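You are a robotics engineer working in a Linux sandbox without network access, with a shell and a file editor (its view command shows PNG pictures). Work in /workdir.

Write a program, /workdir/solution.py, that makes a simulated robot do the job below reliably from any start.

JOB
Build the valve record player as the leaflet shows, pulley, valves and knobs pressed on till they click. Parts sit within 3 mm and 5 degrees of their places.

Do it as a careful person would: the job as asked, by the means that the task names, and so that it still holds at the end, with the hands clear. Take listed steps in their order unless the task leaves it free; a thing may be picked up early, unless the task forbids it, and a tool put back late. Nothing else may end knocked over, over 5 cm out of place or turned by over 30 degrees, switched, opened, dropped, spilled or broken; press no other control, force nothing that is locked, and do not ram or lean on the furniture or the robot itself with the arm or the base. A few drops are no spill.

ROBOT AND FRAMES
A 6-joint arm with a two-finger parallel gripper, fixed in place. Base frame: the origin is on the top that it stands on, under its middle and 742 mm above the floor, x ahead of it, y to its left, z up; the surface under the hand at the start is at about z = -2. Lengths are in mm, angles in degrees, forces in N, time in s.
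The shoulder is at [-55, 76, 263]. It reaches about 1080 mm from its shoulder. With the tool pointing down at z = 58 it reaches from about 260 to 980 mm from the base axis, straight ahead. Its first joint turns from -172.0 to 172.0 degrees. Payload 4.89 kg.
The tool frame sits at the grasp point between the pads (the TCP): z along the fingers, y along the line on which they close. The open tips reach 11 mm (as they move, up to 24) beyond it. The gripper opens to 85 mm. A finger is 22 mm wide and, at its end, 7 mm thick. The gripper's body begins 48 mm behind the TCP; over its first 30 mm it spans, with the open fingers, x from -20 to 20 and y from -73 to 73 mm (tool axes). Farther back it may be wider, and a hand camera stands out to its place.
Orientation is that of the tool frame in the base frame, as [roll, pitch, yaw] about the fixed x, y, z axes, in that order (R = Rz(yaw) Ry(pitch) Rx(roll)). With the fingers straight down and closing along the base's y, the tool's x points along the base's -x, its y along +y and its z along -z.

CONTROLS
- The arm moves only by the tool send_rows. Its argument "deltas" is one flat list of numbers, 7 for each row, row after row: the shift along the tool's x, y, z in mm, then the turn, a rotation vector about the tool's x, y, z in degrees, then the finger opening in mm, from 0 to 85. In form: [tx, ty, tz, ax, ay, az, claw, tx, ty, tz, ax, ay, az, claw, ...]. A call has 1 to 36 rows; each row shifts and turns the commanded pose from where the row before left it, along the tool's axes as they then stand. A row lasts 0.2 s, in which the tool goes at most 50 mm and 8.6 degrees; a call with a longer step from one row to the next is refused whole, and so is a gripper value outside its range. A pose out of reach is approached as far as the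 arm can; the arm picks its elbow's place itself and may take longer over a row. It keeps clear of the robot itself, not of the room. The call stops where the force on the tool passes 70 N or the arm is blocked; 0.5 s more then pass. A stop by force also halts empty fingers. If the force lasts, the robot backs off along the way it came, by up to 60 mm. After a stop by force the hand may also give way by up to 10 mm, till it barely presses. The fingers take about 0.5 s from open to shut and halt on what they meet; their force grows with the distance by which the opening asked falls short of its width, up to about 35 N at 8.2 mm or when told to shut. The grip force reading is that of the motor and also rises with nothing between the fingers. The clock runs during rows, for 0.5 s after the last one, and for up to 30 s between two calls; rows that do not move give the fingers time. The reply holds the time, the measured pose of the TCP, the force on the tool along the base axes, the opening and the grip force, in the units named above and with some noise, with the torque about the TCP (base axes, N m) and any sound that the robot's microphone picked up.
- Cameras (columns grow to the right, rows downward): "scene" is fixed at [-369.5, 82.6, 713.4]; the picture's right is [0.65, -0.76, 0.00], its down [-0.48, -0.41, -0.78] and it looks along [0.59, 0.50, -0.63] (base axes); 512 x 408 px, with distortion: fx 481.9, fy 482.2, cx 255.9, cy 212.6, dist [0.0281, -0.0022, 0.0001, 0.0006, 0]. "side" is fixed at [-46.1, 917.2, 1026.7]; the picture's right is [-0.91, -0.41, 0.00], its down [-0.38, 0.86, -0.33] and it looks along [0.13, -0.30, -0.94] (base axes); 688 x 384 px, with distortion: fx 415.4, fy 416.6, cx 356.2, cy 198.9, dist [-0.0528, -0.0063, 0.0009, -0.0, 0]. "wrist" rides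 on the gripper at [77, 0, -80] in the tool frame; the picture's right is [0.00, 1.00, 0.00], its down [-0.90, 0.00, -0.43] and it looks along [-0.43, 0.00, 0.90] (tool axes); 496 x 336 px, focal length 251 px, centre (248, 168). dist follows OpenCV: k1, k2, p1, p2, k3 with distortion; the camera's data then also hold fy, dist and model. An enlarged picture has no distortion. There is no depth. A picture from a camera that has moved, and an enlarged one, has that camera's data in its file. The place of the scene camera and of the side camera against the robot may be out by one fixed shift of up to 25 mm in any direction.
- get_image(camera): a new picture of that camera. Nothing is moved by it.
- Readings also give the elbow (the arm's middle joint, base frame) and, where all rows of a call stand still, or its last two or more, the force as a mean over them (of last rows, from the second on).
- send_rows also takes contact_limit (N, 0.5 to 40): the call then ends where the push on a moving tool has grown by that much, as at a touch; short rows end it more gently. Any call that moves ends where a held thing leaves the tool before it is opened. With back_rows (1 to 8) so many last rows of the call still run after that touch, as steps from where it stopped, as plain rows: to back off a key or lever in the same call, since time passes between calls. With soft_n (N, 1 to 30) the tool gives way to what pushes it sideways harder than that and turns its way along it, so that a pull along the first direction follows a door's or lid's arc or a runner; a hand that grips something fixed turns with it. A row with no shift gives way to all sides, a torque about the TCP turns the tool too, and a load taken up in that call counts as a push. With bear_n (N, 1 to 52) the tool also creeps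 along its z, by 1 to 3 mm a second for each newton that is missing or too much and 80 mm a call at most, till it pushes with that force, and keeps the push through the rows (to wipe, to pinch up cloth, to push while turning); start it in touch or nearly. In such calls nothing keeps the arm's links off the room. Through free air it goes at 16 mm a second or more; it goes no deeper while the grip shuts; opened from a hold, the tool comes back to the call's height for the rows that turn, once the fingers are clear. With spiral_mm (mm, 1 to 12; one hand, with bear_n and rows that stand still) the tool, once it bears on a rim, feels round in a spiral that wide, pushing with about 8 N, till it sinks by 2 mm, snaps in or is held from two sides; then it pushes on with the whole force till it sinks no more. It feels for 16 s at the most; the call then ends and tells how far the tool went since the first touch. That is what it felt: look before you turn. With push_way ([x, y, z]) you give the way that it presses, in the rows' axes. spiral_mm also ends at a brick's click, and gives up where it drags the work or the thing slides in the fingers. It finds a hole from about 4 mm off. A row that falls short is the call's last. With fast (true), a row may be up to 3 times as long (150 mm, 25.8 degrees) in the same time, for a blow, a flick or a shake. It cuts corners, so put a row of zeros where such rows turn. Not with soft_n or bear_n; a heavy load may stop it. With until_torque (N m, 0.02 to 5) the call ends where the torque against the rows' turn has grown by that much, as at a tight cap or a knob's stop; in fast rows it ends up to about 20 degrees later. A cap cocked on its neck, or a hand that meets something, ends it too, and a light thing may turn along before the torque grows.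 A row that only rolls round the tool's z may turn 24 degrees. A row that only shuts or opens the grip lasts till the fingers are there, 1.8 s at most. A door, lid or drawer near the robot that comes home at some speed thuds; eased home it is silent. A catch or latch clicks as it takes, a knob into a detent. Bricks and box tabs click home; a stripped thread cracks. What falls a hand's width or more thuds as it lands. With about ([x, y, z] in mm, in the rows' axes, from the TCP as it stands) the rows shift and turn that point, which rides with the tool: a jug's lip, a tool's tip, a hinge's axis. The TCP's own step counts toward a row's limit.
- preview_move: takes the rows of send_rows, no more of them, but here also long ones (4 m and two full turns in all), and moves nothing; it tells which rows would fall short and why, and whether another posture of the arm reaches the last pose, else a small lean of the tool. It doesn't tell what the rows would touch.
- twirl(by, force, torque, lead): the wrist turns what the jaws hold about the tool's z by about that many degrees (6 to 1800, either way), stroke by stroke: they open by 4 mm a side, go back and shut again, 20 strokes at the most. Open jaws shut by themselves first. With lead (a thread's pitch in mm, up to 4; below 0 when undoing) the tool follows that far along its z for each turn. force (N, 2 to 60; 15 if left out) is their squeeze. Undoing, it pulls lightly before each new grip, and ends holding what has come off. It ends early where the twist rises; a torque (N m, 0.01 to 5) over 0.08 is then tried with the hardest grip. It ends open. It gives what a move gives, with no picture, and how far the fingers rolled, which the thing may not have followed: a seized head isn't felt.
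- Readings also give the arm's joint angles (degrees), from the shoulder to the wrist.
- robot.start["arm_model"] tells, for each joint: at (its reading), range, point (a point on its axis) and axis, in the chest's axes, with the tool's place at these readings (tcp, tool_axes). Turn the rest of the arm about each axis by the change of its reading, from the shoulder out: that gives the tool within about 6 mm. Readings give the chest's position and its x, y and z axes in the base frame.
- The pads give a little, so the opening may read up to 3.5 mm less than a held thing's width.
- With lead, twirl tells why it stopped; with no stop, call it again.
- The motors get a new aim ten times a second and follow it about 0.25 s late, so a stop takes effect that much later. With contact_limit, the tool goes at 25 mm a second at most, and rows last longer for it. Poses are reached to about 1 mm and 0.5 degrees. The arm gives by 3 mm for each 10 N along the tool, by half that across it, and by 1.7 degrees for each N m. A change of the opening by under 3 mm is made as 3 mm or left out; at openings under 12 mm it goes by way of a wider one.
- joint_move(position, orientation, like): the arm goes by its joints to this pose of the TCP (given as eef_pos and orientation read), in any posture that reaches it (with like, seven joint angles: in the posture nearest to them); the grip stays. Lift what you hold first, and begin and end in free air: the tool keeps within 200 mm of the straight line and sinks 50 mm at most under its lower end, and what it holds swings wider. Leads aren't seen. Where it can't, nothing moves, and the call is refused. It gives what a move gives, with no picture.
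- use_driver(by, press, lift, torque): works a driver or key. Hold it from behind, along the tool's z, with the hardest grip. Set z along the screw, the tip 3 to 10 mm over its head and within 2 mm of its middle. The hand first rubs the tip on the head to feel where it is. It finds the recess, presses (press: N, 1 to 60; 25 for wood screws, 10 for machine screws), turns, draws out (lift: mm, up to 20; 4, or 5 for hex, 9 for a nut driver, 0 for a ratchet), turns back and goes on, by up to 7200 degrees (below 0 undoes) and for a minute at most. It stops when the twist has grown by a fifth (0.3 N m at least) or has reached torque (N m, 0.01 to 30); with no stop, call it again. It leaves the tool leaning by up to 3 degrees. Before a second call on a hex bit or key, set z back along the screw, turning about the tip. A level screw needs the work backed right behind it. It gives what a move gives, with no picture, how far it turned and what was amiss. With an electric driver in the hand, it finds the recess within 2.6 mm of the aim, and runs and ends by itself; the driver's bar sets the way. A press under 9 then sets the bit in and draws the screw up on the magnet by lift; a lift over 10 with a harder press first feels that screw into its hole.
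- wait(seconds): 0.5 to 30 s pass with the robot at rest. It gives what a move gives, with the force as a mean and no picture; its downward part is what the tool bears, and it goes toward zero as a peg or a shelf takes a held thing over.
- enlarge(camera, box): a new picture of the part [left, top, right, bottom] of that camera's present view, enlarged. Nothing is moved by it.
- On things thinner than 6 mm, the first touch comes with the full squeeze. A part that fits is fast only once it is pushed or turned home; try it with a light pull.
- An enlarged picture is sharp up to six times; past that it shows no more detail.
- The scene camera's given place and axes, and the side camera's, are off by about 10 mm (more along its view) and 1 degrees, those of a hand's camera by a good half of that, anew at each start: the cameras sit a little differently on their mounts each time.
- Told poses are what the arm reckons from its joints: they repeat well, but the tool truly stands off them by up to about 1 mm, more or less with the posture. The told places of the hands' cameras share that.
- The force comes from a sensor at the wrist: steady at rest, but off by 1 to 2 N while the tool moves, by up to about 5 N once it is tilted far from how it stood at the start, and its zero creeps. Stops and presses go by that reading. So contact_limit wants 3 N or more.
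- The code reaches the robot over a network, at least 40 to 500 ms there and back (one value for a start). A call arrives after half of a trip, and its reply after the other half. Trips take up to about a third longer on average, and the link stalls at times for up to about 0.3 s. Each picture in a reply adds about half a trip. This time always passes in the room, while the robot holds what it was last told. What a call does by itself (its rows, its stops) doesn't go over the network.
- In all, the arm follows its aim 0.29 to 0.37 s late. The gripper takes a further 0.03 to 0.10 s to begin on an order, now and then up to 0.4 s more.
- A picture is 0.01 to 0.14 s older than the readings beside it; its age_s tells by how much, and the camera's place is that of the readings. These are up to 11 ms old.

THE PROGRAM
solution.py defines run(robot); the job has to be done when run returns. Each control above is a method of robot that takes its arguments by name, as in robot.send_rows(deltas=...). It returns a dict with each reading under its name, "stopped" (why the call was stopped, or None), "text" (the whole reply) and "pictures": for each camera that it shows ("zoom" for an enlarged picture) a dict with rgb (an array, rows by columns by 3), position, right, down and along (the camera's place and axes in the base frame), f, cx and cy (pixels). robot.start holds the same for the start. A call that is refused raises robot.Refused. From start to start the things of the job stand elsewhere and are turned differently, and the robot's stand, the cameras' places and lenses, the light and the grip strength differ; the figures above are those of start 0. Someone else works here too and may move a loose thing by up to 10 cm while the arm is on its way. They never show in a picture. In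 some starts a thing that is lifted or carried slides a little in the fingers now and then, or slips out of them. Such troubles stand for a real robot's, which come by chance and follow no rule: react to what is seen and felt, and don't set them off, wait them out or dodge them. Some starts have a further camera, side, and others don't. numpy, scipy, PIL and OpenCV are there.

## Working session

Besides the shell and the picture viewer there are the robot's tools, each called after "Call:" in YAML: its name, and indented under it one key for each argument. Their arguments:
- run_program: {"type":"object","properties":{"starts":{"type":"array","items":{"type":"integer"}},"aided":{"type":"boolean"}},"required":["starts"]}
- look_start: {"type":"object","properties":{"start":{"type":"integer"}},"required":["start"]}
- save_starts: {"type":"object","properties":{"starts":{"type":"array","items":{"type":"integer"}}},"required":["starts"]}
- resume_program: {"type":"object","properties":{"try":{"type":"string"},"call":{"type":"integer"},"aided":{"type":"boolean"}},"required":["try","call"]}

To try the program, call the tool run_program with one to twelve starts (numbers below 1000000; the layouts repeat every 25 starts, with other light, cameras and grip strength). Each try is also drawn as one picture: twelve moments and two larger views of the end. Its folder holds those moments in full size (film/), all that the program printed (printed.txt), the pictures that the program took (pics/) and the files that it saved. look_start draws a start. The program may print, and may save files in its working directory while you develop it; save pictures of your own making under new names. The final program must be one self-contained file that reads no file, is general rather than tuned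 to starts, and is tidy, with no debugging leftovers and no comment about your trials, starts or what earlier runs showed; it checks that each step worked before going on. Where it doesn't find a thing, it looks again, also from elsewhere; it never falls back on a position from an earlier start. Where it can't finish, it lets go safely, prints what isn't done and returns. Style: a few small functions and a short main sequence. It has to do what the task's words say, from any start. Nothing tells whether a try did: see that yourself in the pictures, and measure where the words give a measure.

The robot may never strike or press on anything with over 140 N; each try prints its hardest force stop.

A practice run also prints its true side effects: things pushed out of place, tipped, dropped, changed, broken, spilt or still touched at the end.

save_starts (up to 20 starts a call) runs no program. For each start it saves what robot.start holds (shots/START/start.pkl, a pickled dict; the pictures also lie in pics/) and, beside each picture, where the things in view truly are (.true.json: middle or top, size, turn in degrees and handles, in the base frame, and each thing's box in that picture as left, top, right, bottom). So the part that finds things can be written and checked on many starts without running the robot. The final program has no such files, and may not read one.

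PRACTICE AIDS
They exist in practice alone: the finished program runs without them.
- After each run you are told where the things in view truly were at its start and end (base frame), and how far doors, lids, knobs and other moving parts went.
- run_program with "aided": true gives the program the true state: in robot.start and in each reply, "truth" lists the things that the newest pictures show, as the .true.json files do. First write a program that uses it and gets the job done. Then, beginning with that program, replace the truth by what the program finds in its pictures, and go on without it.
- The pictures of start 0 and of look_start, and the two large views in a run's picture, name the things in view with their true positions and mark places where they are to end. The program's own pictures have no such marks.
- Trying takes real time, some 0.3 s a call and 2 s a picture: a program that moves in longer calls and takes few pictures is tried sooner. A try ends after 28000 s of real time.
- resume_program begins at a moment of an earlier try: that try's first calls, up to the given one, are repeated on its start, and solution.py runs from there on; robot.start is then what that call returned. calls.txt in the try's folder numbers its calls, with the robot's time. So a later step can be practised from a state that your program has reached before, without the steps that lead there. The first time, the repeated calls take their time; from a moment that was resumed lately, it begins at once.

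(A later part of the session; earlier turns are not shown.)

```bash
cd /workdir; cat src/c_vision.py src/d_kitfind.py src/e_hand.py
```

```text
# ---------------------------------------------------------------- pictures

class View:
    """A picture with its camera; mount corrects the camera's told pose, screens stand in its way."""

    def __init__(self, picture, mount=np.eye(4), screens=()):
        axes = np.array([picture[k] for k in ("right", "down", "along")]).T
        self.told = shift(picture["position"]) @ turn(turn_of(axes))
        self.pose = self.told @ mount
        self.f = picture["f"]
        self.centre = np.array([picture["cx"], picture["cy"]]) - 0.5
        self.rgb = np.asarray(picture["rgb"], np.float32)
        self.tone = cv2.GaussianBlur(np.sqrt(self.rgb + 12), (0, 0), 0.8)
        self.screens = list(screens)

    def within(self, frame):
        """The same view, described in another frame."""
        view = copy(self)
        view.pose = inv(frame) @ self.pose
        view.screens = [(solid, inv(frame) @ pose) for solid, pose in self.screens]
        return view

    def pixels(self, points):
        q = carry(inv(self.pose), points)
        return q[..., :2] / np.maximum(q[..., 2:], 1) * self.f + self.centre

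    def on_level(self, pixel, z):
        ray = self.pose[:3, :3] @ np.r_[(pixel - self.centre) / self.f, 1]
        return place(self.pose) + ray * (z - self.pose[2, 3]) / min(ray[2], -0.05)

    def scale(self, point):
        return self.f / max(carry(inv(self.pose), point)[2], 50)

    def shows(self, pixels, margin=3):
        return ((pixels > margin) & (pixels < np.array(self.rgb.shape[1::-1]) - 1 - margin)).all(-1)

    def outline(self, bodies, others=()):
        """The edge points of posed solids that this view should show, with their pixels and normals."""
        eye = place(self.pose)
        pieces = [(carry(at, p), t @ at[:3, :3].T) for s, at in bodies for p, t in s.edges(carry(inv(at), eye))]
        points, tangents = map(np.concatenate, zip(*pieces))
        pixels = self.pixels(points)
        seen = self.shows(pixels)
        if seen.any():
            seen[seen] = in_sight(points[seen], eye, bodies + self.screens + list(others))
        along = unit(self.pixels(points + 0.1 * tangents) - pixels)
        return points[seen], pixels[seen], (along[:, ::-1] * [1, -1])[seen]

    def edge_field(self, blur):
        """The edges' strength (0 to 1) and doubled direction, as two channels."""
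        tone = cv2.GaussianBlur(self.tone, (0, 0), blur)
        gx, gy = (cv2.Sobel(tone, -1, *way) * float(np.hypot(blur, 1)) / 8 for way in ((1, 0), (0, 1)))
        xx, xy, yy = (gx * gx).sum(2), (gx * gy).sum(2), (gy * gy).sum(2)
        return np.dstack([xx - yy, 2 * xy]) / (xx + yy + 0.25)[..., None]

    def nearest_edges(self, pixels, normals, reach):
        """For each pixel: the way along its normal to the likeliest edge, and that edge's weight."""
        steps = np.arange(-np.ceil(reach) - 2, np.ceil(reach) + 3)
        across = pixels[:, None] + steps[:, None] * normals[:, None]
        along = (normals[:, ::-1] * [1, -1])[:, None]
        strip = sum(sample(self.tone, across + k * along) for k in (-1.5, 0, 1.5)) / 3
        slope = norm(strip[:, 2:] - strip[:, :-2], axis=2)
        before, here, after = slope[:, :-2], slope[:, 1:-1], slope[:, 2:]
        ways = steps[2:-2] + np.clip((before - after) / np.minimum(2 * (before + after) - 4 * here, -1e-6), -1, 1)
        weights = ((here >= before) & (here > after)) * here ** 2 / (here ** 2 + 0.4)
        best = np.arange(len(ways)), (weights * np.exp(-(ways / reach) ** 2)).argmax(1)
        return ways[best], weights[best]


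def sample(image, pixels):
    return cv2.remap(image, pixels.astype(np.float32), None, cv2.INTER_LINEAR, borderMode=cv2.BORDER_REPLICATE)


def refine(solids, pose, views, play, others=(), reaches=(1.5, 1.0, 0.6, 0.4, 0.3)):
    """Fits a model to the edges in the views. play: how far it may be off, as for nudge.

    Returns the pose and the share of the model's edges that the pictures confirm."""
    step, share = np.zeros(6), 0.0
    for reach in reaches:
        now, matches = nudge(pose, step), []
        for view in views:
            points, pixels, normals = view.outline(posed(solids, now), others)
            if len(points) >= 10:
                span = max(reach * view.scale(points.mean(0)), 1.5)
                ways, weights = view.nearest_edges(pixels, normals, span)
                matches.append((view, carry(inv(now), points), pixels + ways[:, None] * normals, normals / span, weights))
        if not matches:
            return pose, 0.0

        def misses(step):
            return np.concatenate([((view.pixels(carry(nudge(pose, step), points)) - found) * normals).sum(1)
                                   for view, points, found, normals, _ in matches])

        weights = np.concatenate([match[-1] for match in matches])
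        for _ in range(4):
            miss = misses(step)
            slopes = np.array([misses(step + 0.01 * e) - miss for e in np.eye(6)]) / 0.01
            trust = slopes * weights / (1 + (2 * miss) ** 2) ** 2 * 30 / len(miss)
            prior = 1 / np.square(play)
            step = step - np.linalg.solve(trust @ slopes.T + np.diag(prior), trust @ miss + prior * step)
        share = np.mean(weights * (np.abs(misses(step)) < 0.8))
    return nudge(pose, step), share


def agreement(bodies, view, field, offsets):
    """How well the solids' edges agree with a view's edge field at each of the offsets."""
    points, pixels, normals = view.outline(bodies)
    if len(points) < 10:
        return np.zeros(len(offsets))
    some = slice(None, None, len(points) // 120 + 1)
    middle, (nx, ny) = points.mean(0), normals[some].T
    moves = view.pixels(middle + offsets) - view.pixels(middle)
    moved = pixels[some] + moves[:, None]
    found = sample(field, moved) * view.shows(moved)[..., None]
    return (found[..., 0] * (nx * nx - ny * ny) + found[..., 1] * 2 * nx * ny).mean(1)


def ranked(solids, guesses, views, radius, pitch, heights):
    """The guessed poses, each shifted by up to radius to where it agrees best with the views; the best first."""
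    span = np.arange(-radius, radius + 0.01, pitch)
    offsets = np.array(list(product(span, span, heights)))
    fields = [view.edge_field(max(0.6 * pitch * view.scale(place(guesses[0])), 0.7)) for view in views]
    found = []
    for guess in guesses:
        scores = sum(agreement(posed(solids, guess), *pair, offsets) for pair in zip(views, fields))
        found.append((scores.max(), shift(offsets[scores.argmax()]) @ guess))
    return [pose for _, pose in sorted(found, key=lambda item: -item[0])]


def match(solids, guesses, views, radius, play, others=(), heights=(0,), tries=8):
    """The best fit of a model within radius of any of the guessed poses, and its share of edges."""
    reaches = np.geomspace(max(radius / 5.6, 1), 0.3, 5 if radius < 14 else 8)
    poses = ranked(solids, guesses, views, radius, max(radius / 14, 0.4), heights)[:tries]
    return max((refine(solids, pose, views, play, others, reaches) for pose in poses), key=lambda fit: fit[1])


def likeness(rgb, colour):
    """How like the colour each pixel is, from 0 to 1; brightness counts for little."""
    r, g, b = np.moveaxis(np.log(rgb + 20) - np.log(np.float32(colour) + 20), -1, 0)
    return np.exp(-((r + g + b) / 2.4) ** 2 - ((r - b) / 0.42) ** 2 - ((r - 2 * g + b) / 0.26) ** 2)


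def grid(xs, ys, z):
    return np.stack(np.broadcast_arrays(xs[None], ys[:, None], z), -1).astype(float)


def spot_kit(view, pitch=6):
    """The kit's rough pose from the colours of plinth, record and platter, and how well they match."""
    cells = grid(np.arange(-360, 210, pitch), np.arange(-246, 150, pitch), 45)
    record, platter = (norm((cells - place(part.home))[..., :2], axis=-1) for part in (RECORD, PLATTER))
    patches = [(PLINTH.gap(cells) < 0, WALNUT), ((record > 22) & (record < 42), ORANGE),
               ((record > 50) & (record < 84), BLACK), ((platter > 25) & (platter < 78), SLATE),
               ((platter > 92) & (platter < 114), OAK), ((record > 92) & (record < 114), OAK)]
    maps = [cv2.blur(likeness(view.rgb, colour), (3, 3)) for _, colour in patches]
    span, best = np.arange(-780, 780, pitch), (None, -1)
    for yaw in range(0, 360, 3):
        frame = shift(view.on_level(view.centre, 45) * [1, 1, 0]) @ turn(yaw * Z)
        pixels, scores = view.pixels(carry(frame, grid(span, span, 45))), 1
        for (patch, _), like in zip(patches, maps):
            level = sample(like, pixels) * view.shows(pixels) + 0.01
            scores = scores * cv2.matchTemplate(level, np.float32(patch / patch.sum()), cv2.TM_CCORR)
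        _, score, _, corner = cv2.minMaxLoc(scores ** (1 / len(patches)))
        if score > best[1]:
            best = frame @ shift(*(span[list(corner)] - cells[0, 0, :2]), 0), score
    return best


# ---------------------------------------------------------------- the arm

def pointing_down(side, lean=0.0):
    """The hand pointing down with its camera towards the heading side, leant over to that side."""
    return turn(side * Z) @ turn(lean * Y) @ turn(180 * X)


def lean_and_side(pose):
    lean = swing(-Z, pose[:3, 2])
    return lean, heading((turn(-lean) @ pose)[:3, 0])


def tip_reach(opening):
    return np.sqrt(57.15 ** 2 - (opening / 2 - 6) ** 2) - 33.15


@lru_cache(None)
def hand_solids(opening):
    half, tip = opening / 2, tip_reach(opening)
    link = np.array([0, 34 - opening / 2.9, -12 - opening / 4 - tip])
    solids = [Box((-20, 20), (-40, 40), (-100, -48)), Lathe((40, -200), (40, -96)),
              Box((62, 98), (-16, 16), (-120, -88)), Box((-57, -30), (-18, 18), (-125, -83))]
    for side in np.eye(4), turn(180 * Z):
        solids += [Box((-11, 11), (half, half + 7), (tip - 38, tip), side),
                   Box((-8, 8), (half, half + 11), (tip - 13, tip - 5), side),
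                   Box((-8, 8), (half, half + 14), (tip - 44, tip - 12), side),
                   Box((-20, 20), (half, half + 15), (-50, tip - 39), side),
                   Box((-14, 14), (half, half + 31), (tip - 58, tip - 43), side),
                   Box((-14, 14), (-7, 7), (0, norm(link) + 7),
                       side @ shift(0, half + 24, tip - 51) @ turn(swing(Z, link)))]
    return solids


def hand_skin(opening):
    return skin(*hand_solids(min(round(opening), 85)))


def hand_is_clear(pose, opening, bodies, spare=1.2):
    """Whether the fingertips keep this far from the bodies, and the rest of the hand a little farther."""
    points = hand_skin(opening)
    margins = spare + np.minimum(0.07 * (points[:, 2].max() - points[:, 2]), 4)
    return (gaps(bodies, carry(pose, points), spare + 5) > margins).all()


def between(start, goal, pitch=45.0, spin=0):
    """Poses from start to goal, a row apart; spin adds whole turns about the tool's axis."""
    leans, sides = zip(lean_and_side(start), lean_and_side(goal))
    twist = wrap(sides[1] - sides[0]) + 360 * spin
    count = int(max(norm(place(goal) - place(start)) / pitch, (abs(twist) + norm(leans[1] - leans[0])) / 8.4)) + 1
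    return [shift(place(start) * (1 - t) + place(goal) * t) @ turn(leans[0] * (1 - t) + leans[1] * t)
            @ pointing_down(sides[0] + t * twist) for t in np.arange(1, count + 1) / count]


def rows_through(poses, claws):
    steps = [inv(a) @ b for a, b in zip(poses, poses[1:])]
    return [float(x) for step, claw in zip(steps, np.broadcast_to(claws, len(steps)))
            for x in (*place(step), *turn_of(step), claw)]


class Arm:
    """pose is where the hand is, aimed where it was told to be."""

    def __init__(self, robot):
        self.robot, self.claw, self.mount, self.clicked = robot, 85.0, np.eye(4), False
        self.read(robot.start)
        self.model = {key: np.array(value, float) for key, value in robot.start["arm_model"].items()}
        self.model["range"][5] = -155, 155  # bent farther, the hand meets the forearm
        self.chest = shift(robot.start["chest position"])
        self.lens = View(robot.start["pictures"]["wrist"])
        self.eye = inv(self.pose) @ self.lens.told

    def read(self, reply, aimed=None):
        """Takes in a reply; tells whether its call ran to the end."""
        rotation = Rotation.from_euler("xyz", reply["orientation"], degrees=True)
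        self.pose = shift(reply["eef_pos"]) @ turn(rotation.as_rotvec(degrees=True))
        self.joints, self.opening = np.array(reply["joint angles"]), reply["opening"]
        self.force = np.array(reply.get("mean force", reply["wrist_force"]))
        self.clicked |= bool(re.search("heard.*(click|snap)", reply["text"]))
        ran = not reply["stopped"] and "out of reach" not in reply["text"]
        self.aimed = aimed if ran and aimed is not None else self.pose
        log_reply(self, reply)  # DBG
        return ran

    def links(self, joints):
        """The tool's pose and the joints' places and axes at these joint angles."""
        model, pose, points, axes = self.model, self.chest, [], []
        for point, axis, angle in zip(model["point"], model["axis"], joints - model["at"]):
            points.append(carry(pose, point))
            axes.append(pose[:3, :3] @ axis)
            pose = pose @ shift(point) @ turn(axis * angle) @ shift(-point)
        tool = shift(model["tcp"])
        tool[:3, :3] = model["tool_axes"].T
        return pose @ tool, np.array(points), np.array(axes)

    def solve(self, goal, joints):
        """The joint angles near the given ones that reach the goal, or None."""
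        for _ in range(25):
            pose, points, axes = self.links(joints)
            miss = np.r_[place(goal) - place(pose), 5 * turn_of(goal @ inv(pose))]
            if norm(miss) < 1:
                return joints
            slopes = np.c_[np.radians(np.cross(axes, place(pose) - points)), 5 * axes]
            step = np.linalg.solve(slopes @ slopes.T + 0.02 * np.eye(len(joints)), slopes @ miss)
            joints = joints + step * min(1, 25 / np.abs(step).max())
        return None

    def limb_points(self, joints):
        """Points along the middle of the forearm and the wrist."""
        pose, points, axes = self.links(joints)
        wrist = carry(pose, -242 * Z)
        ends = [(points[3], points[4]), (points[4] + 20 * axes[4], points[5]), (points[5] + 20 * axes[5], wrist),
                (carry(pose, -265 * Z), carry(pose, -200 * Z))]
        return np.concatenate([np.linspace(a, b, 6) for a, b in ends])

    def can_follow(self, poses, bodies, reserve):
        """Whether the arm gets through the poses, clear of the bodies and itself, with a reserve in its joints."""
        joints, limbs = self.joints, []
        low = np.minimum(self.model["range"][:, 0] + reserve, joints - 1)
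        high = np.maximum(self.model["range"][:, 1] - 2, joints + 1)
        for pose in poses:
            before, joints = joints, self.solve(pose, joints)
            if joints is None or np.abs(joints - before).max() > 35 or (joints < low).any() or (joints > high).any():
                return False
            limbs.append(self.limb_points(joints))
        if gaps(bodies, np.array(limbs), 60.0).min() < 52:
            return False
        some = poses[::-(len(poses) // 35 + 1)][::-1] + [raised(poses[-1], -1.4 * reserve)]
        try:
            return not self.robot.preview_move(deltas=rows_through([self.aimed] + some, self.claw)).get("would fall short")
        except self.robot.Refused:
            return False

    def follow(self, poses, claws=None, **options):
        """Sends the poses as rows; tells whether all of them ran."""
        rows = rows_through([self.aimed] + poses, self.claw if claws is None else claws)
        self.claw, aimed = rows[-1], None if "bear_n" in options else poses[-1]
        return all(self.read(self.robot.send_rows(deltas=rows[first:first + 7 * 36], **options), aimed)
                   for first in range(0, len(rows), 7 * 36))

    def move(self, goal, pitch=20.0, **options):
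        return self.follow(between(self.aimed, goal, pitch) + [goal], **options)

    def grip(self, opening):
        self.follow([self.aimed] * 2, np.clip(opening, 0, 85))

    def jump(self, goal, joints):
        angles = Rotation.from_matrix(goal[:3, :3]).as_euler("xyz", degrees=True)
        reply = self.robot.joint_move(position=place(goal).tolist(), orientation=angles.tolist(), like=joints.tolist())
        if not self.read(reply, goal):
            raise Trouble("the hand was stopped on its way")

    def aim(self, goal):
        """Goes to a pose close by, through free air, as exactly as the arm can."""
        self.jump(goal, self.joints)
        for _ in range(3):
            miss = place(goal) - place(self.pose)
            if norm(miss[:2]) > 0.4:
                self.move(shift(0.5 * miss) @ self.aimed)
        say("      aim", place(goal) - place(self.pose))  # DBG

    def bend(self, joints):
        """Turns the joints evenly to these angles."""
        for step in np.linspace(self.joints, joints, 6)[1:]:
            self.jump(self.links(step)[0], step)

    def picture(self, point=None, size=None):
        """A view from the hand's camera, enlarged to what lies within size of the point."""
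        height, width = self.lens.rgb.shape[:2]
        middle = half = np.array([width, height]) / 2
        if point is not None:
            self.lens.pose = self.pose @ self.eye @ self.mount
            half = middle * np.clip(size * self.lens.scale(point) / middle[1], 1 / 6, 1)
            middle = np.clip(self.lens.pixels(point), half, 2 * middle - half)
        reply = self.robot.enlarge(camera="wrist", box=np.r_[middle - half, middle + half].tolist())
        _STATE["truth"] = reply.get("truth", [])  # DBG
        return View(reply["pictures"]["zoom"], self.mount, posed(hand_solids(round(self.opening))[4:], self.pose))

    def facing(self, point, side, slant, distance, aside=0):
        """The pose from which the camera sees the point from the heading side, slant off the vertical."""
        sight = (turn(12 * X) @ turn(aside * Y))[:3, 2] * distance
        return shift(point) @ pointing_down(side, slant - 13.4) @ shift(-carry(self.eye, sight))
```

```bash
cd /workdir; cat src/f_bench.py src/g_search.py src/h_plan.py
```

```text
# ---------------------------------------------------------------- the bench

class Bench:
    """What is known of the work place, and moves that keep clear of it."""

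    FLOOR = 100  # no loose part stands higher than this

    def __init__(self, robot):
        self.arm = Arm(robot)
        self.kit = None
        self.poses = {}         # where each part was last seen
        self.load = None        # the held part and its pose in the tool frame
        self.clicked = set()    # the parts that have been pressed home
        self.failures = []      # the hand's poses when a step went wrong

    @property
    def front(self):
        return heading(-self.kit[:3, 1])

    def bodies(self, without=None):
        parts = [body for part, pose in self.poses.items() if part is not without for body in posed(part.solids, pose)]
        return posed(FIXTURES, self.kit) + parts

    def seat(self, part):
        """Where a part belongs; it follows the part that carries it."""
        carrier = part.carrier
        seat = self.kit @ part.seat
        if carrier is None or not self.is_seated(carrier):
            return seat
        return shift((place(self.poses[carrier] @ inv(carrier.seat) @ part.seat) - place(seat)) * [1, 1, 0]) @ seat

    def is_seated(self, part, slack=2):
        if part not in self.poses:
            return False
        off = inv(self.kit @ part.seat) @ self.poses[part]
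        yaw = wrap(heading(off[:3, 0]) * 360 / part.period) * part.period / 360
        return norm(place(off)) < slack and tilt(off) < 2 * slack and (part.period < 180 or abs(yaw) < 3)

    def route(self, goal, headroom=0, reserve=3):
        """Poses that take the hand up, across and down to the goal, clear of everything, or None."""
        arm, bodies = self.arm, self.bodies()
        points = hand_skin(arm.opening)
        if self.load:
            points = np.r_[points, carry(self.load[1], skin(*self.load[0].solids))]
        twist = wrap(lean_and_side(goal)[1] - lean_and_side(arm.pose)[1])
        for spin in 0, -np.sign(twist):
            for floor in self.kit[2, 3] + self.FLOOR + headroom + np.array([0, 25, 60, 120, 200]):
                up, over = (raised(end, max(floor - carry(end, points)[:, 2].min(), 0)) for end in (arm.pose, goal))
                if all(gaps(bodies, carry(pose, points)).min() > 8 for pose in between(up, over, 20, spin)):
                    path = between(arm.pose, up, 20) + [up] + between(up, over, 30 if self.load else 45, spin)
                    path += [over] + between(over, goal, 20) + [goal]
                    if arm.can_follow(path, bodies, reserve):
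                        return path
                    break
        return None

    def travel(self, goal):
        path = self.route(goal)
        if path is None or not self.arm.follow(path):
            raise Trouble("the hand did not get there")

    def look(self, point, size, side=0, slant=5, distance=220, aside=0):
        """A view of the point, from the given side (counted from the front) or the nearest one possible."""
        for farther, lower, other in product((0, 70), (0, 15, 30), (0, 45, 90, -45, 135, 180)):
            pose = self.arm.facing(point, self.front + side + other, slant + lower, distance + farther, aside)
            if hand_is_clear(pose, self.arm.opening, self.bodies(), 12) and (path := self.route(pose, reserve=12)):
                if self.arm.follow(path):
                    return self.arm.picture(point, size)
        raise Trouble("there is no place to look from")


# Point in the kit frame, size, side, slant, distance and angle off the camera's axis.
SURVEY = [((150, 40, 50), 90, 0, 5, 300, 0), ((150, 40, 50), 70, -50, 10, 210, 0), ((150, 40, 50), 60, 0, 42, 230, 0),
          ((150, 40, 50), 65, 0, 13, 240, 32), ((150, 40, 50), 65, 0, 13, 240, -32), ((150, 40, 50), 65, 70, -10, 210, 0),
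          ((150, 40, 50), 65, 90, 42, 230, 0), ((150, 40, 50), 65, 160, 10, 230, 0), ((-55, 55, 50), 75, 40, 20, 210, 0)]


def glimpse_kit(bench):
    """Finds the kit roughly, first with the fixed cameras, then from above."""
    arm = bench.arm
    fixed = [spot_kit(View(picture)) for name, picture in arm.robot.start["pictures"].items() if name != "wrist"]
    for (bench.kit, _), side in product(sorted(fixed, key=lambda found: -found[1]), (0, 60)):
        kit, score = spot_kit(bench.look(carry(bench.kit, (-20, -50, 45)), 999, side, 0, 400))
        say("kit", score)  # DBG
        if score > 0.45:
            return kit
    raise Trouble("the kit is not to be seen")


def sighting(view, pose):
    """Points on the plinth's fittings, with the pixels where a fit to this view has them."""
    points, pixels, _ = view.outline(posed(FITTINGS, pose))
    return view, carry(inv(pose), points[::8]), pixels[::8]


def adjust(bench, sightings):
    """Sets the kit's pose and the camera's mount so that all views agree on the plinth's fittings."""
    def misses(x):
        for view, *_ in sightings:
            view.pose = view.told @ nudge(np.eye(4), x[:6])
        kit = nudge(bench.kit, np.r_[x[6:9], 0, 0, x[9]])
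        off = [(view.pixels(carry(kit, points)) - seen) / np.sqrt(len(seen)) for view, points, seen in sightings]
        return np.r_[np.concatenate(off).ravel(), x[:3] / 20, x[3:6] / 3]

    x = least_squares(misses, np.zeros(10)).x
    say("adjust", x, norm(misses(x)[:-6]) / np.sqrt(len(sightings)))  # DBG
    misses(x)
    bench.arm.mount, bench.kit = nudge(np.eye(4), x[:6]), nudge(bench.kit, np.r_[x[6:9], 0, 0, x[9]])


def match_fittings(bench, view, point, rough):
    """The kit's pose from one view of the fittings round a point, and the share of their edges."""
    yaws, heights, radius = (np.arange(-9, 10, 1.5), range(-18, 19, 6), 32) if rough else ([0], (-4, 0, 4), 12)
    guesses = [raised(bench.kit, height) @ shift(point) @ turn(yaw * Z) @ inv(shift(point))
               for yaw, height in product(yaws, heights)]
    return match(FITTINGS, guesses, [view], radius, (9, 9, 5, 0.5, 0.5, 2))


def find_kit(bench):
    """Measures the kit's pose, and with it how the camera sits on the hand."""
    bench.kit, sightings = glimpse_kit(bench), []
    for point, *stance in 2 * SURVEY:
        if len(sightings) < len(SURVEY):
            view = bench.look(carry(bench.kit, point), *stance)
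            pose, share = match_fittings(bench, view, point, rough=len(sightings) < 3)
            show("survey", view, FITTINGS, pose, share)  # DBG
            if share > 0.65:
                sightings.append(sighting(view, pose))
                adjust(bench, sightings)
    if len(sightings) < 6:
        raise Trouble("the plinth is not to be made out")
    for _ in range(2):
        adjust(bench, [sighting(view, refine(FITTINGS, bench.kit, [view], (0.5, 0.5, 0.1, 0.02, 0.02, 0.3))[0])
                       for view, *_ in sightings])
    keep("calibration", bench.kit, bench.arm.mount)  # DBG


# ---------------------------------------------------------------- finding parts

SURE = 0.42                             # the share of a part's edges that has to be seen
STANDING = (3, 3, 0.1, 0.1, 0.1, 3)     # the play of a part that rests in a known way
LOOSE = (4, 4, 4, 10, 10, 10)


def ground_under(bench, point, radius):
    """The heights of the surfaces within radius of a point."""
    near = carry(inv(bench.kit), point) + np.r_[circle(radius, 0)[0], [0 * Z]]
    tops = [np.where(box.gap(near * [1, 1, 0] + box.high * Z) <= 0, box.high[2], -99) for box in GROUND]
    if bench.is_seated(PLATTER):
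        tops.append(np.where(norm(near[:, :2], axis=1) < 85, RECORD.seat[2, 3], -99))
    return np.unique(np.max(tops, 0)) + bench.kit[2, 3]


def laid(part, attitude, point, level):
    """The part in that attitude, with its middle over the point, resting on the level."""
    return shift(*(point - carry(attitude, part.middle))[:2], level - carry(attitude, part.points)[:, 2].min()) @ attitude


def attitudes(part, pitch):
    """For each tilt, the ways for a part to lie, so close together that its ends lie about pitch apart."""
    yaws, tilts = np.arange(0, 360, min(np.degrees(pitch / part.size), 20)), (0, 25, 48, 68, 86, 125, 180)
    if part is TONE_ARM:
        tilts = 0, 90, -90, 180
    elif part.size > 50:
        yaws, tilts = range(0, 360, 20), (0, 7, 16, 27, 38, 50)
    return [[turn(yaw * Z) @ turn(lean * X) for yaw in (yaws if lean % 180 or part.period >= 180 else [0])]
            for lean in tilts if lean <= 90 or not part.reversible]


def strange_edges(bench, part, view):
    """The view's edge field without what the known things and the fingers account for."""
    known = np.zeros(view.rgb.shape[:2], np.uint8)
    bodies = bench.bodies(without=part) + posed(FITTINGS + SLOTS, bench.kit)
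    for pixel in view.outline(bodies)[1]:
        cv2.circle(known, np.int32(pixel.round()), 3, 1, -1)
    for solid, pose in view.screens + bodies:
        if solid in LEAFLETS or norm(solid.high - solid.low) < 110:
            points = carry(pose @ inv(solid.at), skin(solid))
            points = points[carry(inv(view.pose), points)[:, 2] > 20]
            if len(points):
                hull = np.int32(cv2.convexHull(np.float32(view.pixels(points))))
                cv2.polylines(cv2.fillConvexPoly(known, hull, 1), [hull], True, 1, 5)
    field = view.edge_field(1.1)
    return field * (norm(field, axis=2) ** 2 * (known == 0))[..., None]


def leads(bench, part, view):
    """Points where an overview shows something like the part, with their scores."""
    field, found = strange_edges(bench, part, view), []
    span = max(part.size, 15) * view.scale(view.on_level(view.centre, 30))
    sums = cv2.GaussianBlur(np.dstack([field, norm(field, axis=2)]), (0, 0), span / 2.5) * span
    energy = sums[..., 2] - norm(sums[..., :2], axis=2)  # straight edges cancel out
    for _ in range(8):
        _, peak, _, pixel = cv2.minMaxLoc(energy)
        if peak < 0.5:
            break
        cv2.circle(energy, pixel, int(1.4 * span), 0, -1)
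        level = ground_under(bench, view.on_level(np.array(pixel), 35), 1).max()
        point = view.on_level(np.array(pixel), level + min(part.size, 30) / 1.5)
        offsets = grid(*[np.arange(-18, 19, 1.5) * max(part.size / 50, 1)] * 2, 0).reshape(-1, 3)
        scores = np.array([agreement(posed(part.solids, laid(part, attitude, point, level)), view, field, offsets)
                           for group in attitudes(part, 10) for attitude in group]).max(0)
        found.append((scores.max(), point + offsets[scores.argmax()]))
    return [(score, point) for score, point in found if score > 0.13 and view.shows(view.pixels(point), 0.4 * span)]


def turned(part, pose, vector):
    """The pose, turned about the part's middle and axes."""
    return pose @ shift(part.middle) @ turn(vector) @ shift(-part.middle)


def is_at_rest(part, pose, others):
    """Whether the part lies on the other bodies, not in them, with its middle over what bears it."""
    points = carry(pose, part.points)
    gap = gaps(others, points)
    feet = points[gap < 3] - carry(pose, part.middle)
    return -4 < gap.min() < 3 and (feet @ circle(1, 0)[0].T).max(0).min() > -4


def fit_loosely(part, guess, views, others):
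    steps = np.array([0, -1, 1]) * min(180 / part.size, 6.5)
    guesses = [turned(part, guess, vector) for vector in product(steps, steps, steps if part.period >= 180 else [0])]
    pose, share = match(part.solids, guesses, views, 7, LOOSE, others, heights=(0, -2, 2, -4), tries=2)
    if tilt(pose) > 90 and part.reversible:
        pose = turned(part, pose, 180 * X)
    return turned(part, pose, swing(Z, pose[2, :3])) if tilt(pose) < 3 else pose, share


def examine(bench, part, point):
    """Looks at a point from two sides; returns the part's likeliest pose there and its share of edges."""
    views = [bench.look(point, part.size + 22, side, slant, 200 + part.size) for side, slant in ((0, 8), (80, 25))]
    levels, others, fits = ground_under(bench, point, 15), bench.bodies(without=part), []
    homes = [pose for pose in (bench.kit @ part.home, bench.seat(part)) if norm((carry(pose, part.middle) - point)[:2]) < 30]
    groups = [[laid(part, attitude, point, levels[0]) for attitude in group] for group in attitudes(part, 6)]
    groups += [[raised(pose, height) for height in np.arange(0, part.depth + 3, 8)] for pose in homes]
    for group in groups:
        for guess in ranked(part.solids, group, views, 26, 1.3, np.r_[levels, levels + 4] - levels[0])[:2]:
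            pose, share = fit_loosely(part, guess, views, others)
            likely = any(norm(place(pose - home)[:2]) < 6 for home in homes) or is_at_rest(part, pose, others)
            fits.append((pose, share if likely else 0.75 * share))
    pose, share = max(fits, key=lambda fit: fit[1])
    floating = min(carry(pose, part.points)[:, 2].min() - np.r_[levels, [home[2, 3] for home in homes]], key=abs)
    if abs(floating) < 2:
        pose = refine(part.solids, raised(pose, -floating), views[:1], STANDING, others)[0]
    say("examined", carry(inv(bench.kit) @ pose, part.middle), tilt(pose), floating, share, "true", true_off(part, pose, bench.kit))  # DBG
    for view in views: show("examine " + part.name, view, part.solids, pose, share)  # DBG
    return pose, share


OVERVIEWS = [(250, -190), (250, 50), (0, -190), (0, 50), (-230, -150), (-230, 50), (250, -380), (0, -380)]


def likely_points(bench, part, last):
    """Points where a part may lie: where it was last seen, then what overviews show, the nearest first."""
    yield last
    near = np.clip(carry(inv(bench.kit), last)[:2], (-230, -380), (280, 60))
    for side, spot in product((0, 90), [near] + sorted(OVERVIEWS, key=lambda spot: norm(spot - near))):
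        view = bench.look(carry(bench.kit, (*spot, 10)), 140, side, 5, 380)
        found = sorted(leads(bench, part, view), key=lambda lead: -lead[0])
        show("overview " + part.name, view, None, None, 0); say("leads", [(round(float(s), 2), carry(inv(bench.kit), p).round()) for s, p in found])  # DBG
        yield from (point for _, point in found[:3])


def search(bench, part, last_pose):
    """Finds a part. A poor likeness is trusted only when other places have shown no better one."""
    tried, fits = [], []
    for point in likely_points(bench, part, carry(last_pose, part.middle)):
        if all(norm(point - other) > 10 for other in tried):
            tried.append(point)
            with suppress(Trouble):
                fits.append(examine(bench, part, point))
                pose, share = max(fits, key=lambda fit: fit[1])
                if share > max(0.6 - 0.02 * len(fits), SURE):
                    bench.poses[part] = pose
                    return
    raise Trouble(f"the {part.name} is not to be found")


def confirm(bench, part, view, radius=5):
    """Corrects a part's pose from a view; tells whether the part is about where it was thought to be."""
    pose, share = match(part.solids, [bench.poses[part]], [view], radius, STANDING, bench.bodies(without=part))
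    show(part.name, view, part.solids, pose, share); say("   off", carry(inv(bench.kit), place(pose)), place(inv(bench.kit) @ pose) - place(inv(bench.kit) @ bench.poses[part]), "true", true_off(part, pose, bench.kit))  # DBG
    if share > SURE:
        bench.poses[part] = pose
    return share > SURE


def take_stock(bench):
    """Sees which parts are where they were packed, and finds the others."""
    bench.poses = {part: bench.kit @ part.home for part in PARTS}
    missing = []
    for spot in (320, -142, 45), (320, -2, 45), (320, 102, 45):
        view = bench.look(carry(bench.kit, spot), 85, 0, 12, 300)
        near = [part for part in PARTS if (np.abs(place(part.home) - spot) < (70, 40, 99)).all()]
        missing += [part for part in near if not confirm(bench, part, view)]
    for part in missing:
        del bench.poses[part]
    for part in sorted(missing, key=lambda part: -part.size):
        search(bench, part, bench.kit @ part.home)


# ---------------------------------------------------------------- choosing a grip

SPREAD, RELEASE = 14, 7  # how much wider than a part the fingers open to take it and to leave it


@dataclass
class Plan:
    grasp: np.ndarray   # the tool's pose in the part's frame
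    width: float
    target: np.ndarray  # where the part is to go
    depth: float        # the way that it slides into that place
    short: float        # the last bit of that way, which it has to slide by itself


def rolls(step):
    return np.array([turn(angle * Z) for angle in range(0, 360, step)])


@lru_cache(None)
def grasps(part):
    """All ways to hold a part: their costs, tool poses and widths."""
    found = []
    pitches = [*range(-170, 181, 10), -15, -5, 5, 15]
    for (rank, (low, high, width)), pitch, past in product(enumerate(part.holds), pitches, (0, 3, 6)):
        stretch = np.outer(np.arange(low + 0.25, high, 0.5), Z)
        for height in np.arange(low - 10.5, high, 2) + 11 * abs(np.sin(np.radians(pitch))):
            tips = shift(-np.sign(pitch) * past, 0, height) @ pointing_down(0, pitch)
            x, _, z = carry(inv(tips), stretch).T
            touch = 0.5 * ((np.abs(x) < 9) & (z < 0) & (z > -18)).sum()
            if touch >= 4.5 and (pitch or not past):
                cost = 3 * rank + 60 / touch + norm(carry(tips, -9 * Z) - part.middle) / 30
                found.append((cost, tips @ shift(0, 0, -tip_reach(width)), width))
    length = 2 * part.middle[2]
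    for aside, way in product((0, -4, 4), (90, -90)) if part.size < 35 else ():
        endwise = shift(part.middle) @ turn(way * X) @ pointing_down(0) @ shift(aside, 0, 3 - tip_reach(length))
        found.append((20 + abs(aside), endwise, length))
    costs, tools, widths = map(np.array, zip(*found))
    ways = {REST: rolls(180) @ turn(90 * Z), TONE_ARM: rolls(180)}.get(part, rolls(15))
    return np.tile(costs, len(ways)), (ways[:, None] @ tools).reshape(-1, 4, 4), np.tile(widths, len(ways))


def awkwardness(bench, poses):
    """The cost of a hand's poses: none if upright, with the camera to the front, and unlike any that failed."""
    lean = np.degrees(np.arccos(np.clip(-poses[..., 2, 2], -1, 1)))
    side = wrap(heading([poses[..., 0, 0], poses[..., 1, 0]]) - bench.front)
    cost = np.where(lean > 61, np.inf, (lean / 14) ** 2 + lean / 8 + np.abs(side - 5) / 60)
    for failed in bench.failures:
        alike = (poses[..., :3, :3] * failed[:3, :3]).sum(-2).clip(0) ** [8, 8, 100]
        cost += 2 * alike.sum(-1) * (norm(poses[..., :3, 3] - place(failed), axis=-1) < 25)
    return cost


def room_test(bench, part):
    """A test of whether the hand can come down to a pose and work its fingers there."""
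    others, known = bench.bodies(without=part), {}

    def has_room(tool, width, extra):
        exact, rough = (width, *tool.round(1).flat), (*tool[:3, :3].round(1).flat, *(place(tool) // 50))
        if exact not in known and known.get(rough, True):
            known[exact] = all(hand_is_clear(raised(tool, height), width + more, others)
                               for height, more in ((0, 0), (0, extra), (12, extra), (30, extra)))
            if known[exact] and rough not in known:
                known[rough] = bench.route(tool, 2 * part.middle[2], 12) is not None
        return known.get(exact) and known[rough]

    return has_room


def choose(bench, part, targets, depth):
    """The least awkward plan that takes a part from where it lies to one of the targets, or None."""
    pose, has_room = bench.poses[part], room_test(bench, part)
    shorts = [short for short in (0, 3, 6, 9) if short <= depth / 2 and not (short and part.clicks)]
    taking, tools, widths = grasps(part)
    taking = taking + awkwardness(bench, pose @ tools)
    options = [(cost + awkwardness(bench, targets @ grasp), grasp, width)
               for cost, grasp, width in zip(taking, tools, widths) if cost < np.inf]
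    best, least = None, np.inf
    for costs, grasp, width in sorted(options, key=lambda option: option[0].min()):
        fits = (gaps(posed(part.solids, pose), carry(raised(pose @ grasp, height), hand_skin(width + more))).min() > 0.2
                for height, more in ((0, 2), (10, SPREAD - 4), (25, SPREAD - 4)))
        if costs.min() < least and has_room(pose @ grasp, width, SPREAD) and all(fits):
            for short, k in product(shorts, costs.argsort()):
                if costs[k] + short < least and has_room(raised(targets[k] @ grasp, short), width, RELEASE):
                    best, least = Plan(grasp, width, targets[k], depth, short), costs[k] + short - 0.3
    if best: say("plan", part.name, "cost %.1f" % least, "w", best.width, "tip", carry(best.grasp, tip_reach(best.width) * Z), "short", best.short, *[(round(float(norm(lean_and_side(p)[0]))), round(float(wrap(lean_and_side(p)[1] - bench.front)))) for p in (pose @ best.grasp, best.target @ best.grasp)], "depth", depth, "tilt", round(tilt(best.target)))  # DBG
    return best


def plan_seating(bench, part):
    return choose(bench, part, bench.seat(part) @ rolls(part.period), part.depth)


def open_spot(bench, part):
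    """A free place on the table, in front of the kit."""
    spots = carry(bench.kit, [(x, -305, GROUND[0].high[2]) for x in (60, -40, 160)])
    return max(spots, key=lambda spot: gaps(bench.bodies(without=part)[len(FIXTURES):], spot[None], 120.0)[0])


def plan_laying_out(bench, part):
    """A plan to lay a part out in the open, where the hand can get a better grip on it."""
    lying = min(range(45, 100), key=lambda lean: -carry(turn(lean * X), part.points - part.middle)[:, 2].min())
    spot = open_spot(bench, part)
    for lean in 0, lying:
        targets = [laid(part, turn((bench.front + yaw) * Z) @ turn(lean * X) @ roll, spot, spot[2])
                   for yaw in ((0, 180) if lean else (90,)) for roll in rolls(part.period)]
        if plan := choose(bench, part, np.array(targets), 0):
            return plan
    raise Trouble(f"the {part.name} lies where the hand cannot take it")
```

```bash
cd /workdir; cat src/i_steps.py src/j_record.py src/z_main.py; cat /tmp/bash_jobs.1000/cee91050d1da/stdout | tail -20; ps aux | grep python | head
```

```text
# ---------------------------------------------------------------- taking and placing

def close_up(bench, part, pose):
    return bench.arm.picture(carry(pose, part.middle), part.size + 6)


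def take(bench, part, plan):
    """Grips the part, after a last look at it from just above."""
    arm, tips = bench.arm, tip_reach(plan.width) * Z
    goal = bench.poses[part] @ plan.grasp
    height = carry(bench.poses[part], part.points)[:, 2].max() - carry(goal, tips)[2] + 8
    arm.grip(plan.width + SPREAD)
    bench.travel(raised(goal, height + 15))
    if not confirm(bench, part, close_up(bench, part, bench.poses[part])):
        raise Trouble(f"the {part.name} has been moved")
    goal = bench.poses[part] @ plan.grasp
    arm.jump(raised(goal, height), arm.joints)
    arm.move(goal, 5, contact_limit=12)
    if norm(place(goal) - place(arm.pose)) > 2:
        raise Trouble(f"something keeps the fingers from the {part.name}")
    arm.aim(goal)
    arm.grip(plan.width - 9)
    if not -3 < arm.opening - plan.width < 1.5:
        raise Trouble(f"the fingers missed the {part.name}")
    bench.load = part, inv(arm.pose) @ raised(bench.poses.pop(part), -0.4)
    bench.clicked.discard(part)


def see_load(bench):
    """Measures how the held part sits in the fingers; it may have slid."""
    part, pose = bench.load
    tool = bench.arm.pose
    view = close_up(bench, part, tool @ pose).within(tool)
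    found, share = match(part.solids, [pose], [view], 2.4, (1, 1, 0.1, 0.2, 0.5, 2))
    say("   in hand", place(found) - place(pose), turn_of(found @ inv(pose)), share, "true", true_off(part, tool @ pose, tool))  # DBG
    if share < 0.7 or norm(place(found - pose)) > 1:
        pads = shift((tip_reach(bench.arm.opening) - 8) * Z)
        guesses = [shift(place(found - pose) * Y - slide * tool[2, :3]) @ pads @ turn(lean * Y) @ inv(pads) @ pose
                   for slide in np.arange(-4.5, 13, 1.5) for lean in (0, -5, 5, -10, 10)]
        slid = match(part.solids, guesses, [view], 0.8, (0.2, 0.5, 2, 0.3, 3, 2))
        if slid[1] > share + 0.07:
            found, share = slid
            say("   SLID", place(found) - place(pose), turn_of(found @ inv(pose)), share)  # DBG
    show("held " + part.name, view.within(inv(tool)), part.solids, tool @ found, share)  # DBG
    if share < 0.7 * SURE:
        raise Trouble(f"the {part.name} has slipped")
    bench.load = part, found


def see_target(bench, plan):
    """Measures a place on the plinth anew from just above it, as the arm's errors differ with its posture."""
    part, hold = bench.load
    view = bench.arm.picture(carry(plan.target, plan.depth * Z), 25)
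    kit, share = refine(FITTINGS, bench.kit, [view], (1, 1, 0.01, 1e-3, 1e-3, 1e-3), posed(part.solids, bench.arm.pose @ hold))
    say("   target", place(kit - bench.kit), share)  # DBG
    if share > 0.6:
        plan.target = shift(place(kit - bench.kit)) @ plan.target


def feel_in(bench, plan, spiral):
    """Starts the held part into its place, feeling round in a spiral that wide; tells whether it went in."""
    arm, goal = bench.arm, plan.target @ inv(bench.load[1])
    arm.aim(raised(goal, plan.depth + 2))
    if spiral:
        arm.follow([arm.aimed] * 8, bear_n=10, spiral_mm=spiral, push_way=(-arm.pose[2, :3]).tolist())
    elif plan.depth:
        arm.move(raised(arm.aimed, -7), 1.5)
    say("   entered", plan.depth - (arm.pose - goal)[2, 3], arm.force, "spiral", spiral)  # DBG
    return not plan.depth or (arm.pose - goal)[2, 3] < plan.depth - 2


def bear_down(arm, goal, most):
    """Pushes down, harder step by step, till there is a click, the force is reached or the goal is passed."""
    for _ in range(16):
        if not arm.clicked and arm.force[2] < most and (arm.pose - goal)[2, 3] > -1.8:
            arm.move(raised(arm.aimed, -3))
    say("   pressed", int(arm.clicked), most, arm.force, (arm.pose - goal)[:3, 3])  # DBG


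def put(bench, plan):
    """Brings the held part over its place, feels it in and lets go."""
    arm, part = bench.arm, bench.load[0]
    bench.travel(raised(plan.target @ inv(bench.load[1]), plan.depth + 18))
    above, arm.clicked = arm.aimed, False
    if plan.depth and not part.carrier:
        see_target(bench, plan)
    for spiral in 0, 3, 5:
        see_load(bench)
        if feel_in(bench, plan, spiral):
            break
        arm.move(above)
    else:
        raise Trouble(f"the {part.name} does not go in")
    goal = plan.target @ inv(bench.load[1])
    arm.move(raised(arm.aimed, plan.short - 0.7 - (arm.aimed - goal)[2, 3]), 3, contact_limit=25)
    say("   left", (arm.pose - goal)[:3, 3], arm.force)  # DBG
    if plan.depth and part.clicks:
        bear_down(arm, goal, 25)
    arm.move(arm.pose)
    arm.grip(plan.width + RELEASE)
    bench.poses[part], bench.load = plan.target, None
    arm.move(raised(arm.aimed, 2 * part.middle[2] + 10))
    if arm.clicked:
        bench.clicked.add(part)


def press(bench, part):
    """Presses on the part's top with the shut fingertips; a dwindling stir first sets it upright."""
    arm = bench.arm
    top = shift(carry(bench.seat(part), 2 * part.middle) + tip_reach(0) * Z) @ pointing_down(bench.front)
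    arm.grip(0)
    bench.travel(raised(top, 14))
    arm.aim(raised(top, 8))
    arm.clicked = part in bench.clicked
    arm.move(raised(arm.aimed, -12), 1, contact_limit=4)
    touch = raised(arm.pose, -1.5)
    arm.follow([shift(carry(turn(540 * t * Z), t * part.middle[2] / 5 * X)) @ touch for t in np.linspace(1, 0, 16)])
    bear_down(arm, top, 54)
    if arm.clicked or (arm.force[2] > 50 and (arm.pose - top)[2, 3] < -0.2):
        bench.clicked.add(part)
        bench.poses[part] = bench.seat(part)
    arm.move(raised(top, 25))
    arm.grip(40)


def let_go(bench):
    """Sets down in the open what the hand still holds, opens it and lifts it."""
    arm = bench.arm
    if bench.load:
        part, hold = bench.load
        if arm.opening > arm.claw + 1.5:
            way = open_spot(bench, part) + 30 * Z - carry(arm.pose @ hold, part.middle)
            bench.travel(shift(way + part.size * Z) @ arm.pose)
            arm.move(raised(arm.aimed, -part.size - 30), 3, contact_limit=5)
        pose = arm.pose @ hold
        middle = carry(pose, part.middle)
        bench.poses[part], bench.load = laid(part, pose, middle, ground_under(bench, middle, 1).max()), None
    arm.grip(arm.opening + RELEASE)
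    arm.move(raised(arm.aimed, 40))


# ---------------------------------------------------------------- the record
# It is too wide for the fingers, so they pinch its rim by the faces, with the hand almost level.

def pinch(skew, lean=0):
    """The tool's pose at the rim's +x side; skew turns the hand in the record's plane, lean lifts the wrist."""
    return shift(87.5, 0, 1) @ turn(skew * Z) @ turn(-(90 + lean) * Y) @ shift(0, 0, 14 - tip_reach(2)) @ turn(-90 * Z)


def tipped(pose, pivot, angle):
    """The record with its +x side lifted, resting on an edge at x = -pivot."""
    return pose @ shift(-pivot, 0, 0) @ turn(-angle * Y) @ shift(pivot, 0, 0)


@contextmanager
def wrist_turned_over(bench):
    """Puts the wrist into the posture that keeps it above a level hand, and back afterwards."""
    arm = bench.arm
    bench.travel(bench.kit @ shift(120, -100, 330) @ pointing_down(-90))
    upright = arm.joints
    arm.bend(np.r_[upright[:4], upright[4] - 100, -90, -90])
    level = arm.pose
    try:
        yield
    finally:
        if bench.load:
            let_go(bench)
        bench.travel(level)
        arm.bend(upright)


def choose_pinch(bench):
    """The squarest pinch that the hand has room for: the tool's pose and its skew."""
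    pose, bodies, others = bench.poses[RECORD], bench.bodies(), bench.bodies(without=RECORD)
    record = shift(place(pose)) @ turn(swing(Z, pose[:3, 2]))
    ways = sorted(product(range(-15, 46, 15), range(0, 20, 2)), key=lambda way: abs(way[0]) / 5 + way[1])
    for (skew, lean), side in product(ways, sorted(range(-75, 120, 3), key=abs)):
        goal = tipped(record @ turn((bench.front + 26 + side - skew) * Z), 30, lean / 2.6) @ pinch(skew, lean)
        way_down = (raised(goal @ shift(0, 0, -30), height) for height in (0, 20, 50))
        if carry(goal, hand_skin(32))[:, 2].min() > bench.kit[2, 3] and hand_is_clear(goal, 32, others, 0):
            if all(hand_is_clear(tool, 32, bodies, 0) for tool in way_down) and bench.route(goal, reserve=15):
                say("record", skew, lean, side)  # DBG
                return goal, skew
    raise Trouble("the record lies where the hand cannot take it")


def take_record(bench):
    """Slides one finger under the rim; as the hand shuts, that finger tips the record up a little."""
    arm = bench.arm
    arm.grip(32)
    goal, skew = choose_pinch(bench)
    bench.travel(raised(goal @ shift(0, 0, -30), 15))
    arm.aim(goal @ shift(0, 0, -30))
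    if not arm.move(goal, 5, contact_limit=8):
        raise Trouble("something keeps the fingers from the record")
    arm.grip(0)
    if arm.opening < 1:
        raise Trouble("the fingers missed the record")
    bench.load = RECORD, shift(0, 0, 3) @ inv(pinch(skew))  # the closing fingers push it away a little
    del bench.poses[RECORD]


def put_record(bench):
    """Lowers the hole over the platter's boss, far side first, and slips the lower finger out."""
    arm = bench.arm
    goals = [tipped(bench.seat(RECORD) @ turn((side - 55) * Z), 82, angle) @ inv(bench.load[1])
             for angle, side in product((4.2, 4.7, 5.2, 6), sorted(range(-60, 35, 5), key=abs))]
    goal = next((goal for goal in goals if hand_is_clear(goal, 2, bench.bodies(), 0) and bench.route(goal)), None)
    if goal is None:
        raise Trouble("the hand has no room by the platter")
    say("  record put", [g is goal for g in goals].index(True), wrap(heading(-goal[:3, 2]) - bench.front))  # DBG
    bench.travel(raised(goal, 35))
    snap(arm)  # DBG
    arm.aim(raised(goal, 6))
    arm.move(raised(arm.aimed, -6), 2)
    arm.grip(6)
    bench.poses[RECORD], bench.load = bench.seat(RECORD), None
    arm.move(arm.aimed @ shift(0, 0, -35), 3)


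def slide_record(bench):
    """Draws a record that lies on top of the boss to the middle, with two fingertips on its label."""
    arm, label = bench.arm, carry(bench.poses[RECORD], 2 * Z)
    way = (place(bench.seat(RECORD)) - label) * [1, 1, 0]
    side = bench.front + wrap(2 * (heading(way) - bench.front - 30)) / 2 + 30
    start = shift(label) @ pointing_down(side) @ shift(0, 0, -tip_reach(50))
    arm.grip(50)
    bench.travel(raised(start, 12))
    arm.aim(raised(start, 4))
    arm.move(raised(start, -5), 1, contact_limit=5)
    arm.move(shift(way + unit(way)) @ raised(arm.aimed, -1), 0.7, contact_limit=20)
    arm.move(raised(arm.aimed, 30))
    bench.poses[RECORD] = bench.seat(RECORD)


# ---------------------------------------------------------------- the job

def lay_out(bench, part):
    plan = plan_laying_out(bench, part)
    take(bench, part, plan)
    put(bench, plan)


def advance(bench, part):
    """Takes a part as far towards sitting in its place as one grip allows."""
    if not (part.clicks and bench.is_seated(part, 6.5)):
        plan = plan_seating(bench, part) or plan_laying_out(bench, part)
        take(bench, part, plan)
        put(bench, plan)
    if part.clicks and bench.is_seated(part, 6.5) and (part in VALVES or not is_done(bench, part)):
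        press(bench, part)


def advance_record(bench, part):
    if bench.is_seated(part, 21):
        slide_record(bench)
    elif confirm(bench, part, bench.look(place(bench.poses[part]), 95, 60, 20, 300)):
        with wrist_turned_over(bench):
            take_record(bench)
            put_record(bench)


def attempt(bench, part, step):
    """Tries a step, then sees where the part is."""
    say("STEP", part.name)  # DBG
    try:
        step(bench, part)
        if confirm(bench, part, close_up(bench, part, bench.poses[part])) and bench.is_seated(part):
            return
    except (Trouble, bench.arm.robot.Refused) as trouble:
        print(f"Setback with the {part.name}: {trouble}.")
        say("TROUBLE", trouble)  # DBG
        bench.failures.append(bench.arm.pose)
        let_go(bench)
    say("SEARCH", part.name)  # DBG
    search(bench, part, bench.poses.pop(part))


def gets_boxed_in(bench, part):
    """Whether a stray part could not be taken straight to its place when its turn has come."""
    later = copy(bench)
    later.poses = bench.poses | {other: bench.kit @ other.seat for other in PARTS[:PARTS.index(part)]}
    return norm(place(bench.poses[part] - bench.kit @ part.home)) > 10 and not plan_seating(later, part)


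def is_done(bench, part):
    return bench.is_seated(part) and (part in bench.clicked or not part.clicks)


def build(bench):
    find_kit(bench)
    take_stock(bench)
    for part, _ in product(PARTS, range(2)):
        if gets_boxed_in(bench, part):
            attempt(bench, part, lay_out)
    for part, tries in product(PARTS, range(10)):
        if not is_done(bench, part):
            if tries == 9:
                raise Trouble(f"the {part.name} will not go home")
            attempt(bench, part, advance_record if part is RECORD else advance)


def run(robot):
    bench = Bench(robot)
    try:
        build(bench)
        print("The record player is built.")
    except (Trouble, robot.Refused) as trouble:
        print(f"Stopped: {trouble}. Not done: {', '.join(p.name for p in PARTS if not is_done(bench, p))}.")
    bench.arm.move(raised(bench.arm.aimed, 100))
agent     5646  0.0  0.0   4320  2656 ?        S    03:45   0:00 grep python
```

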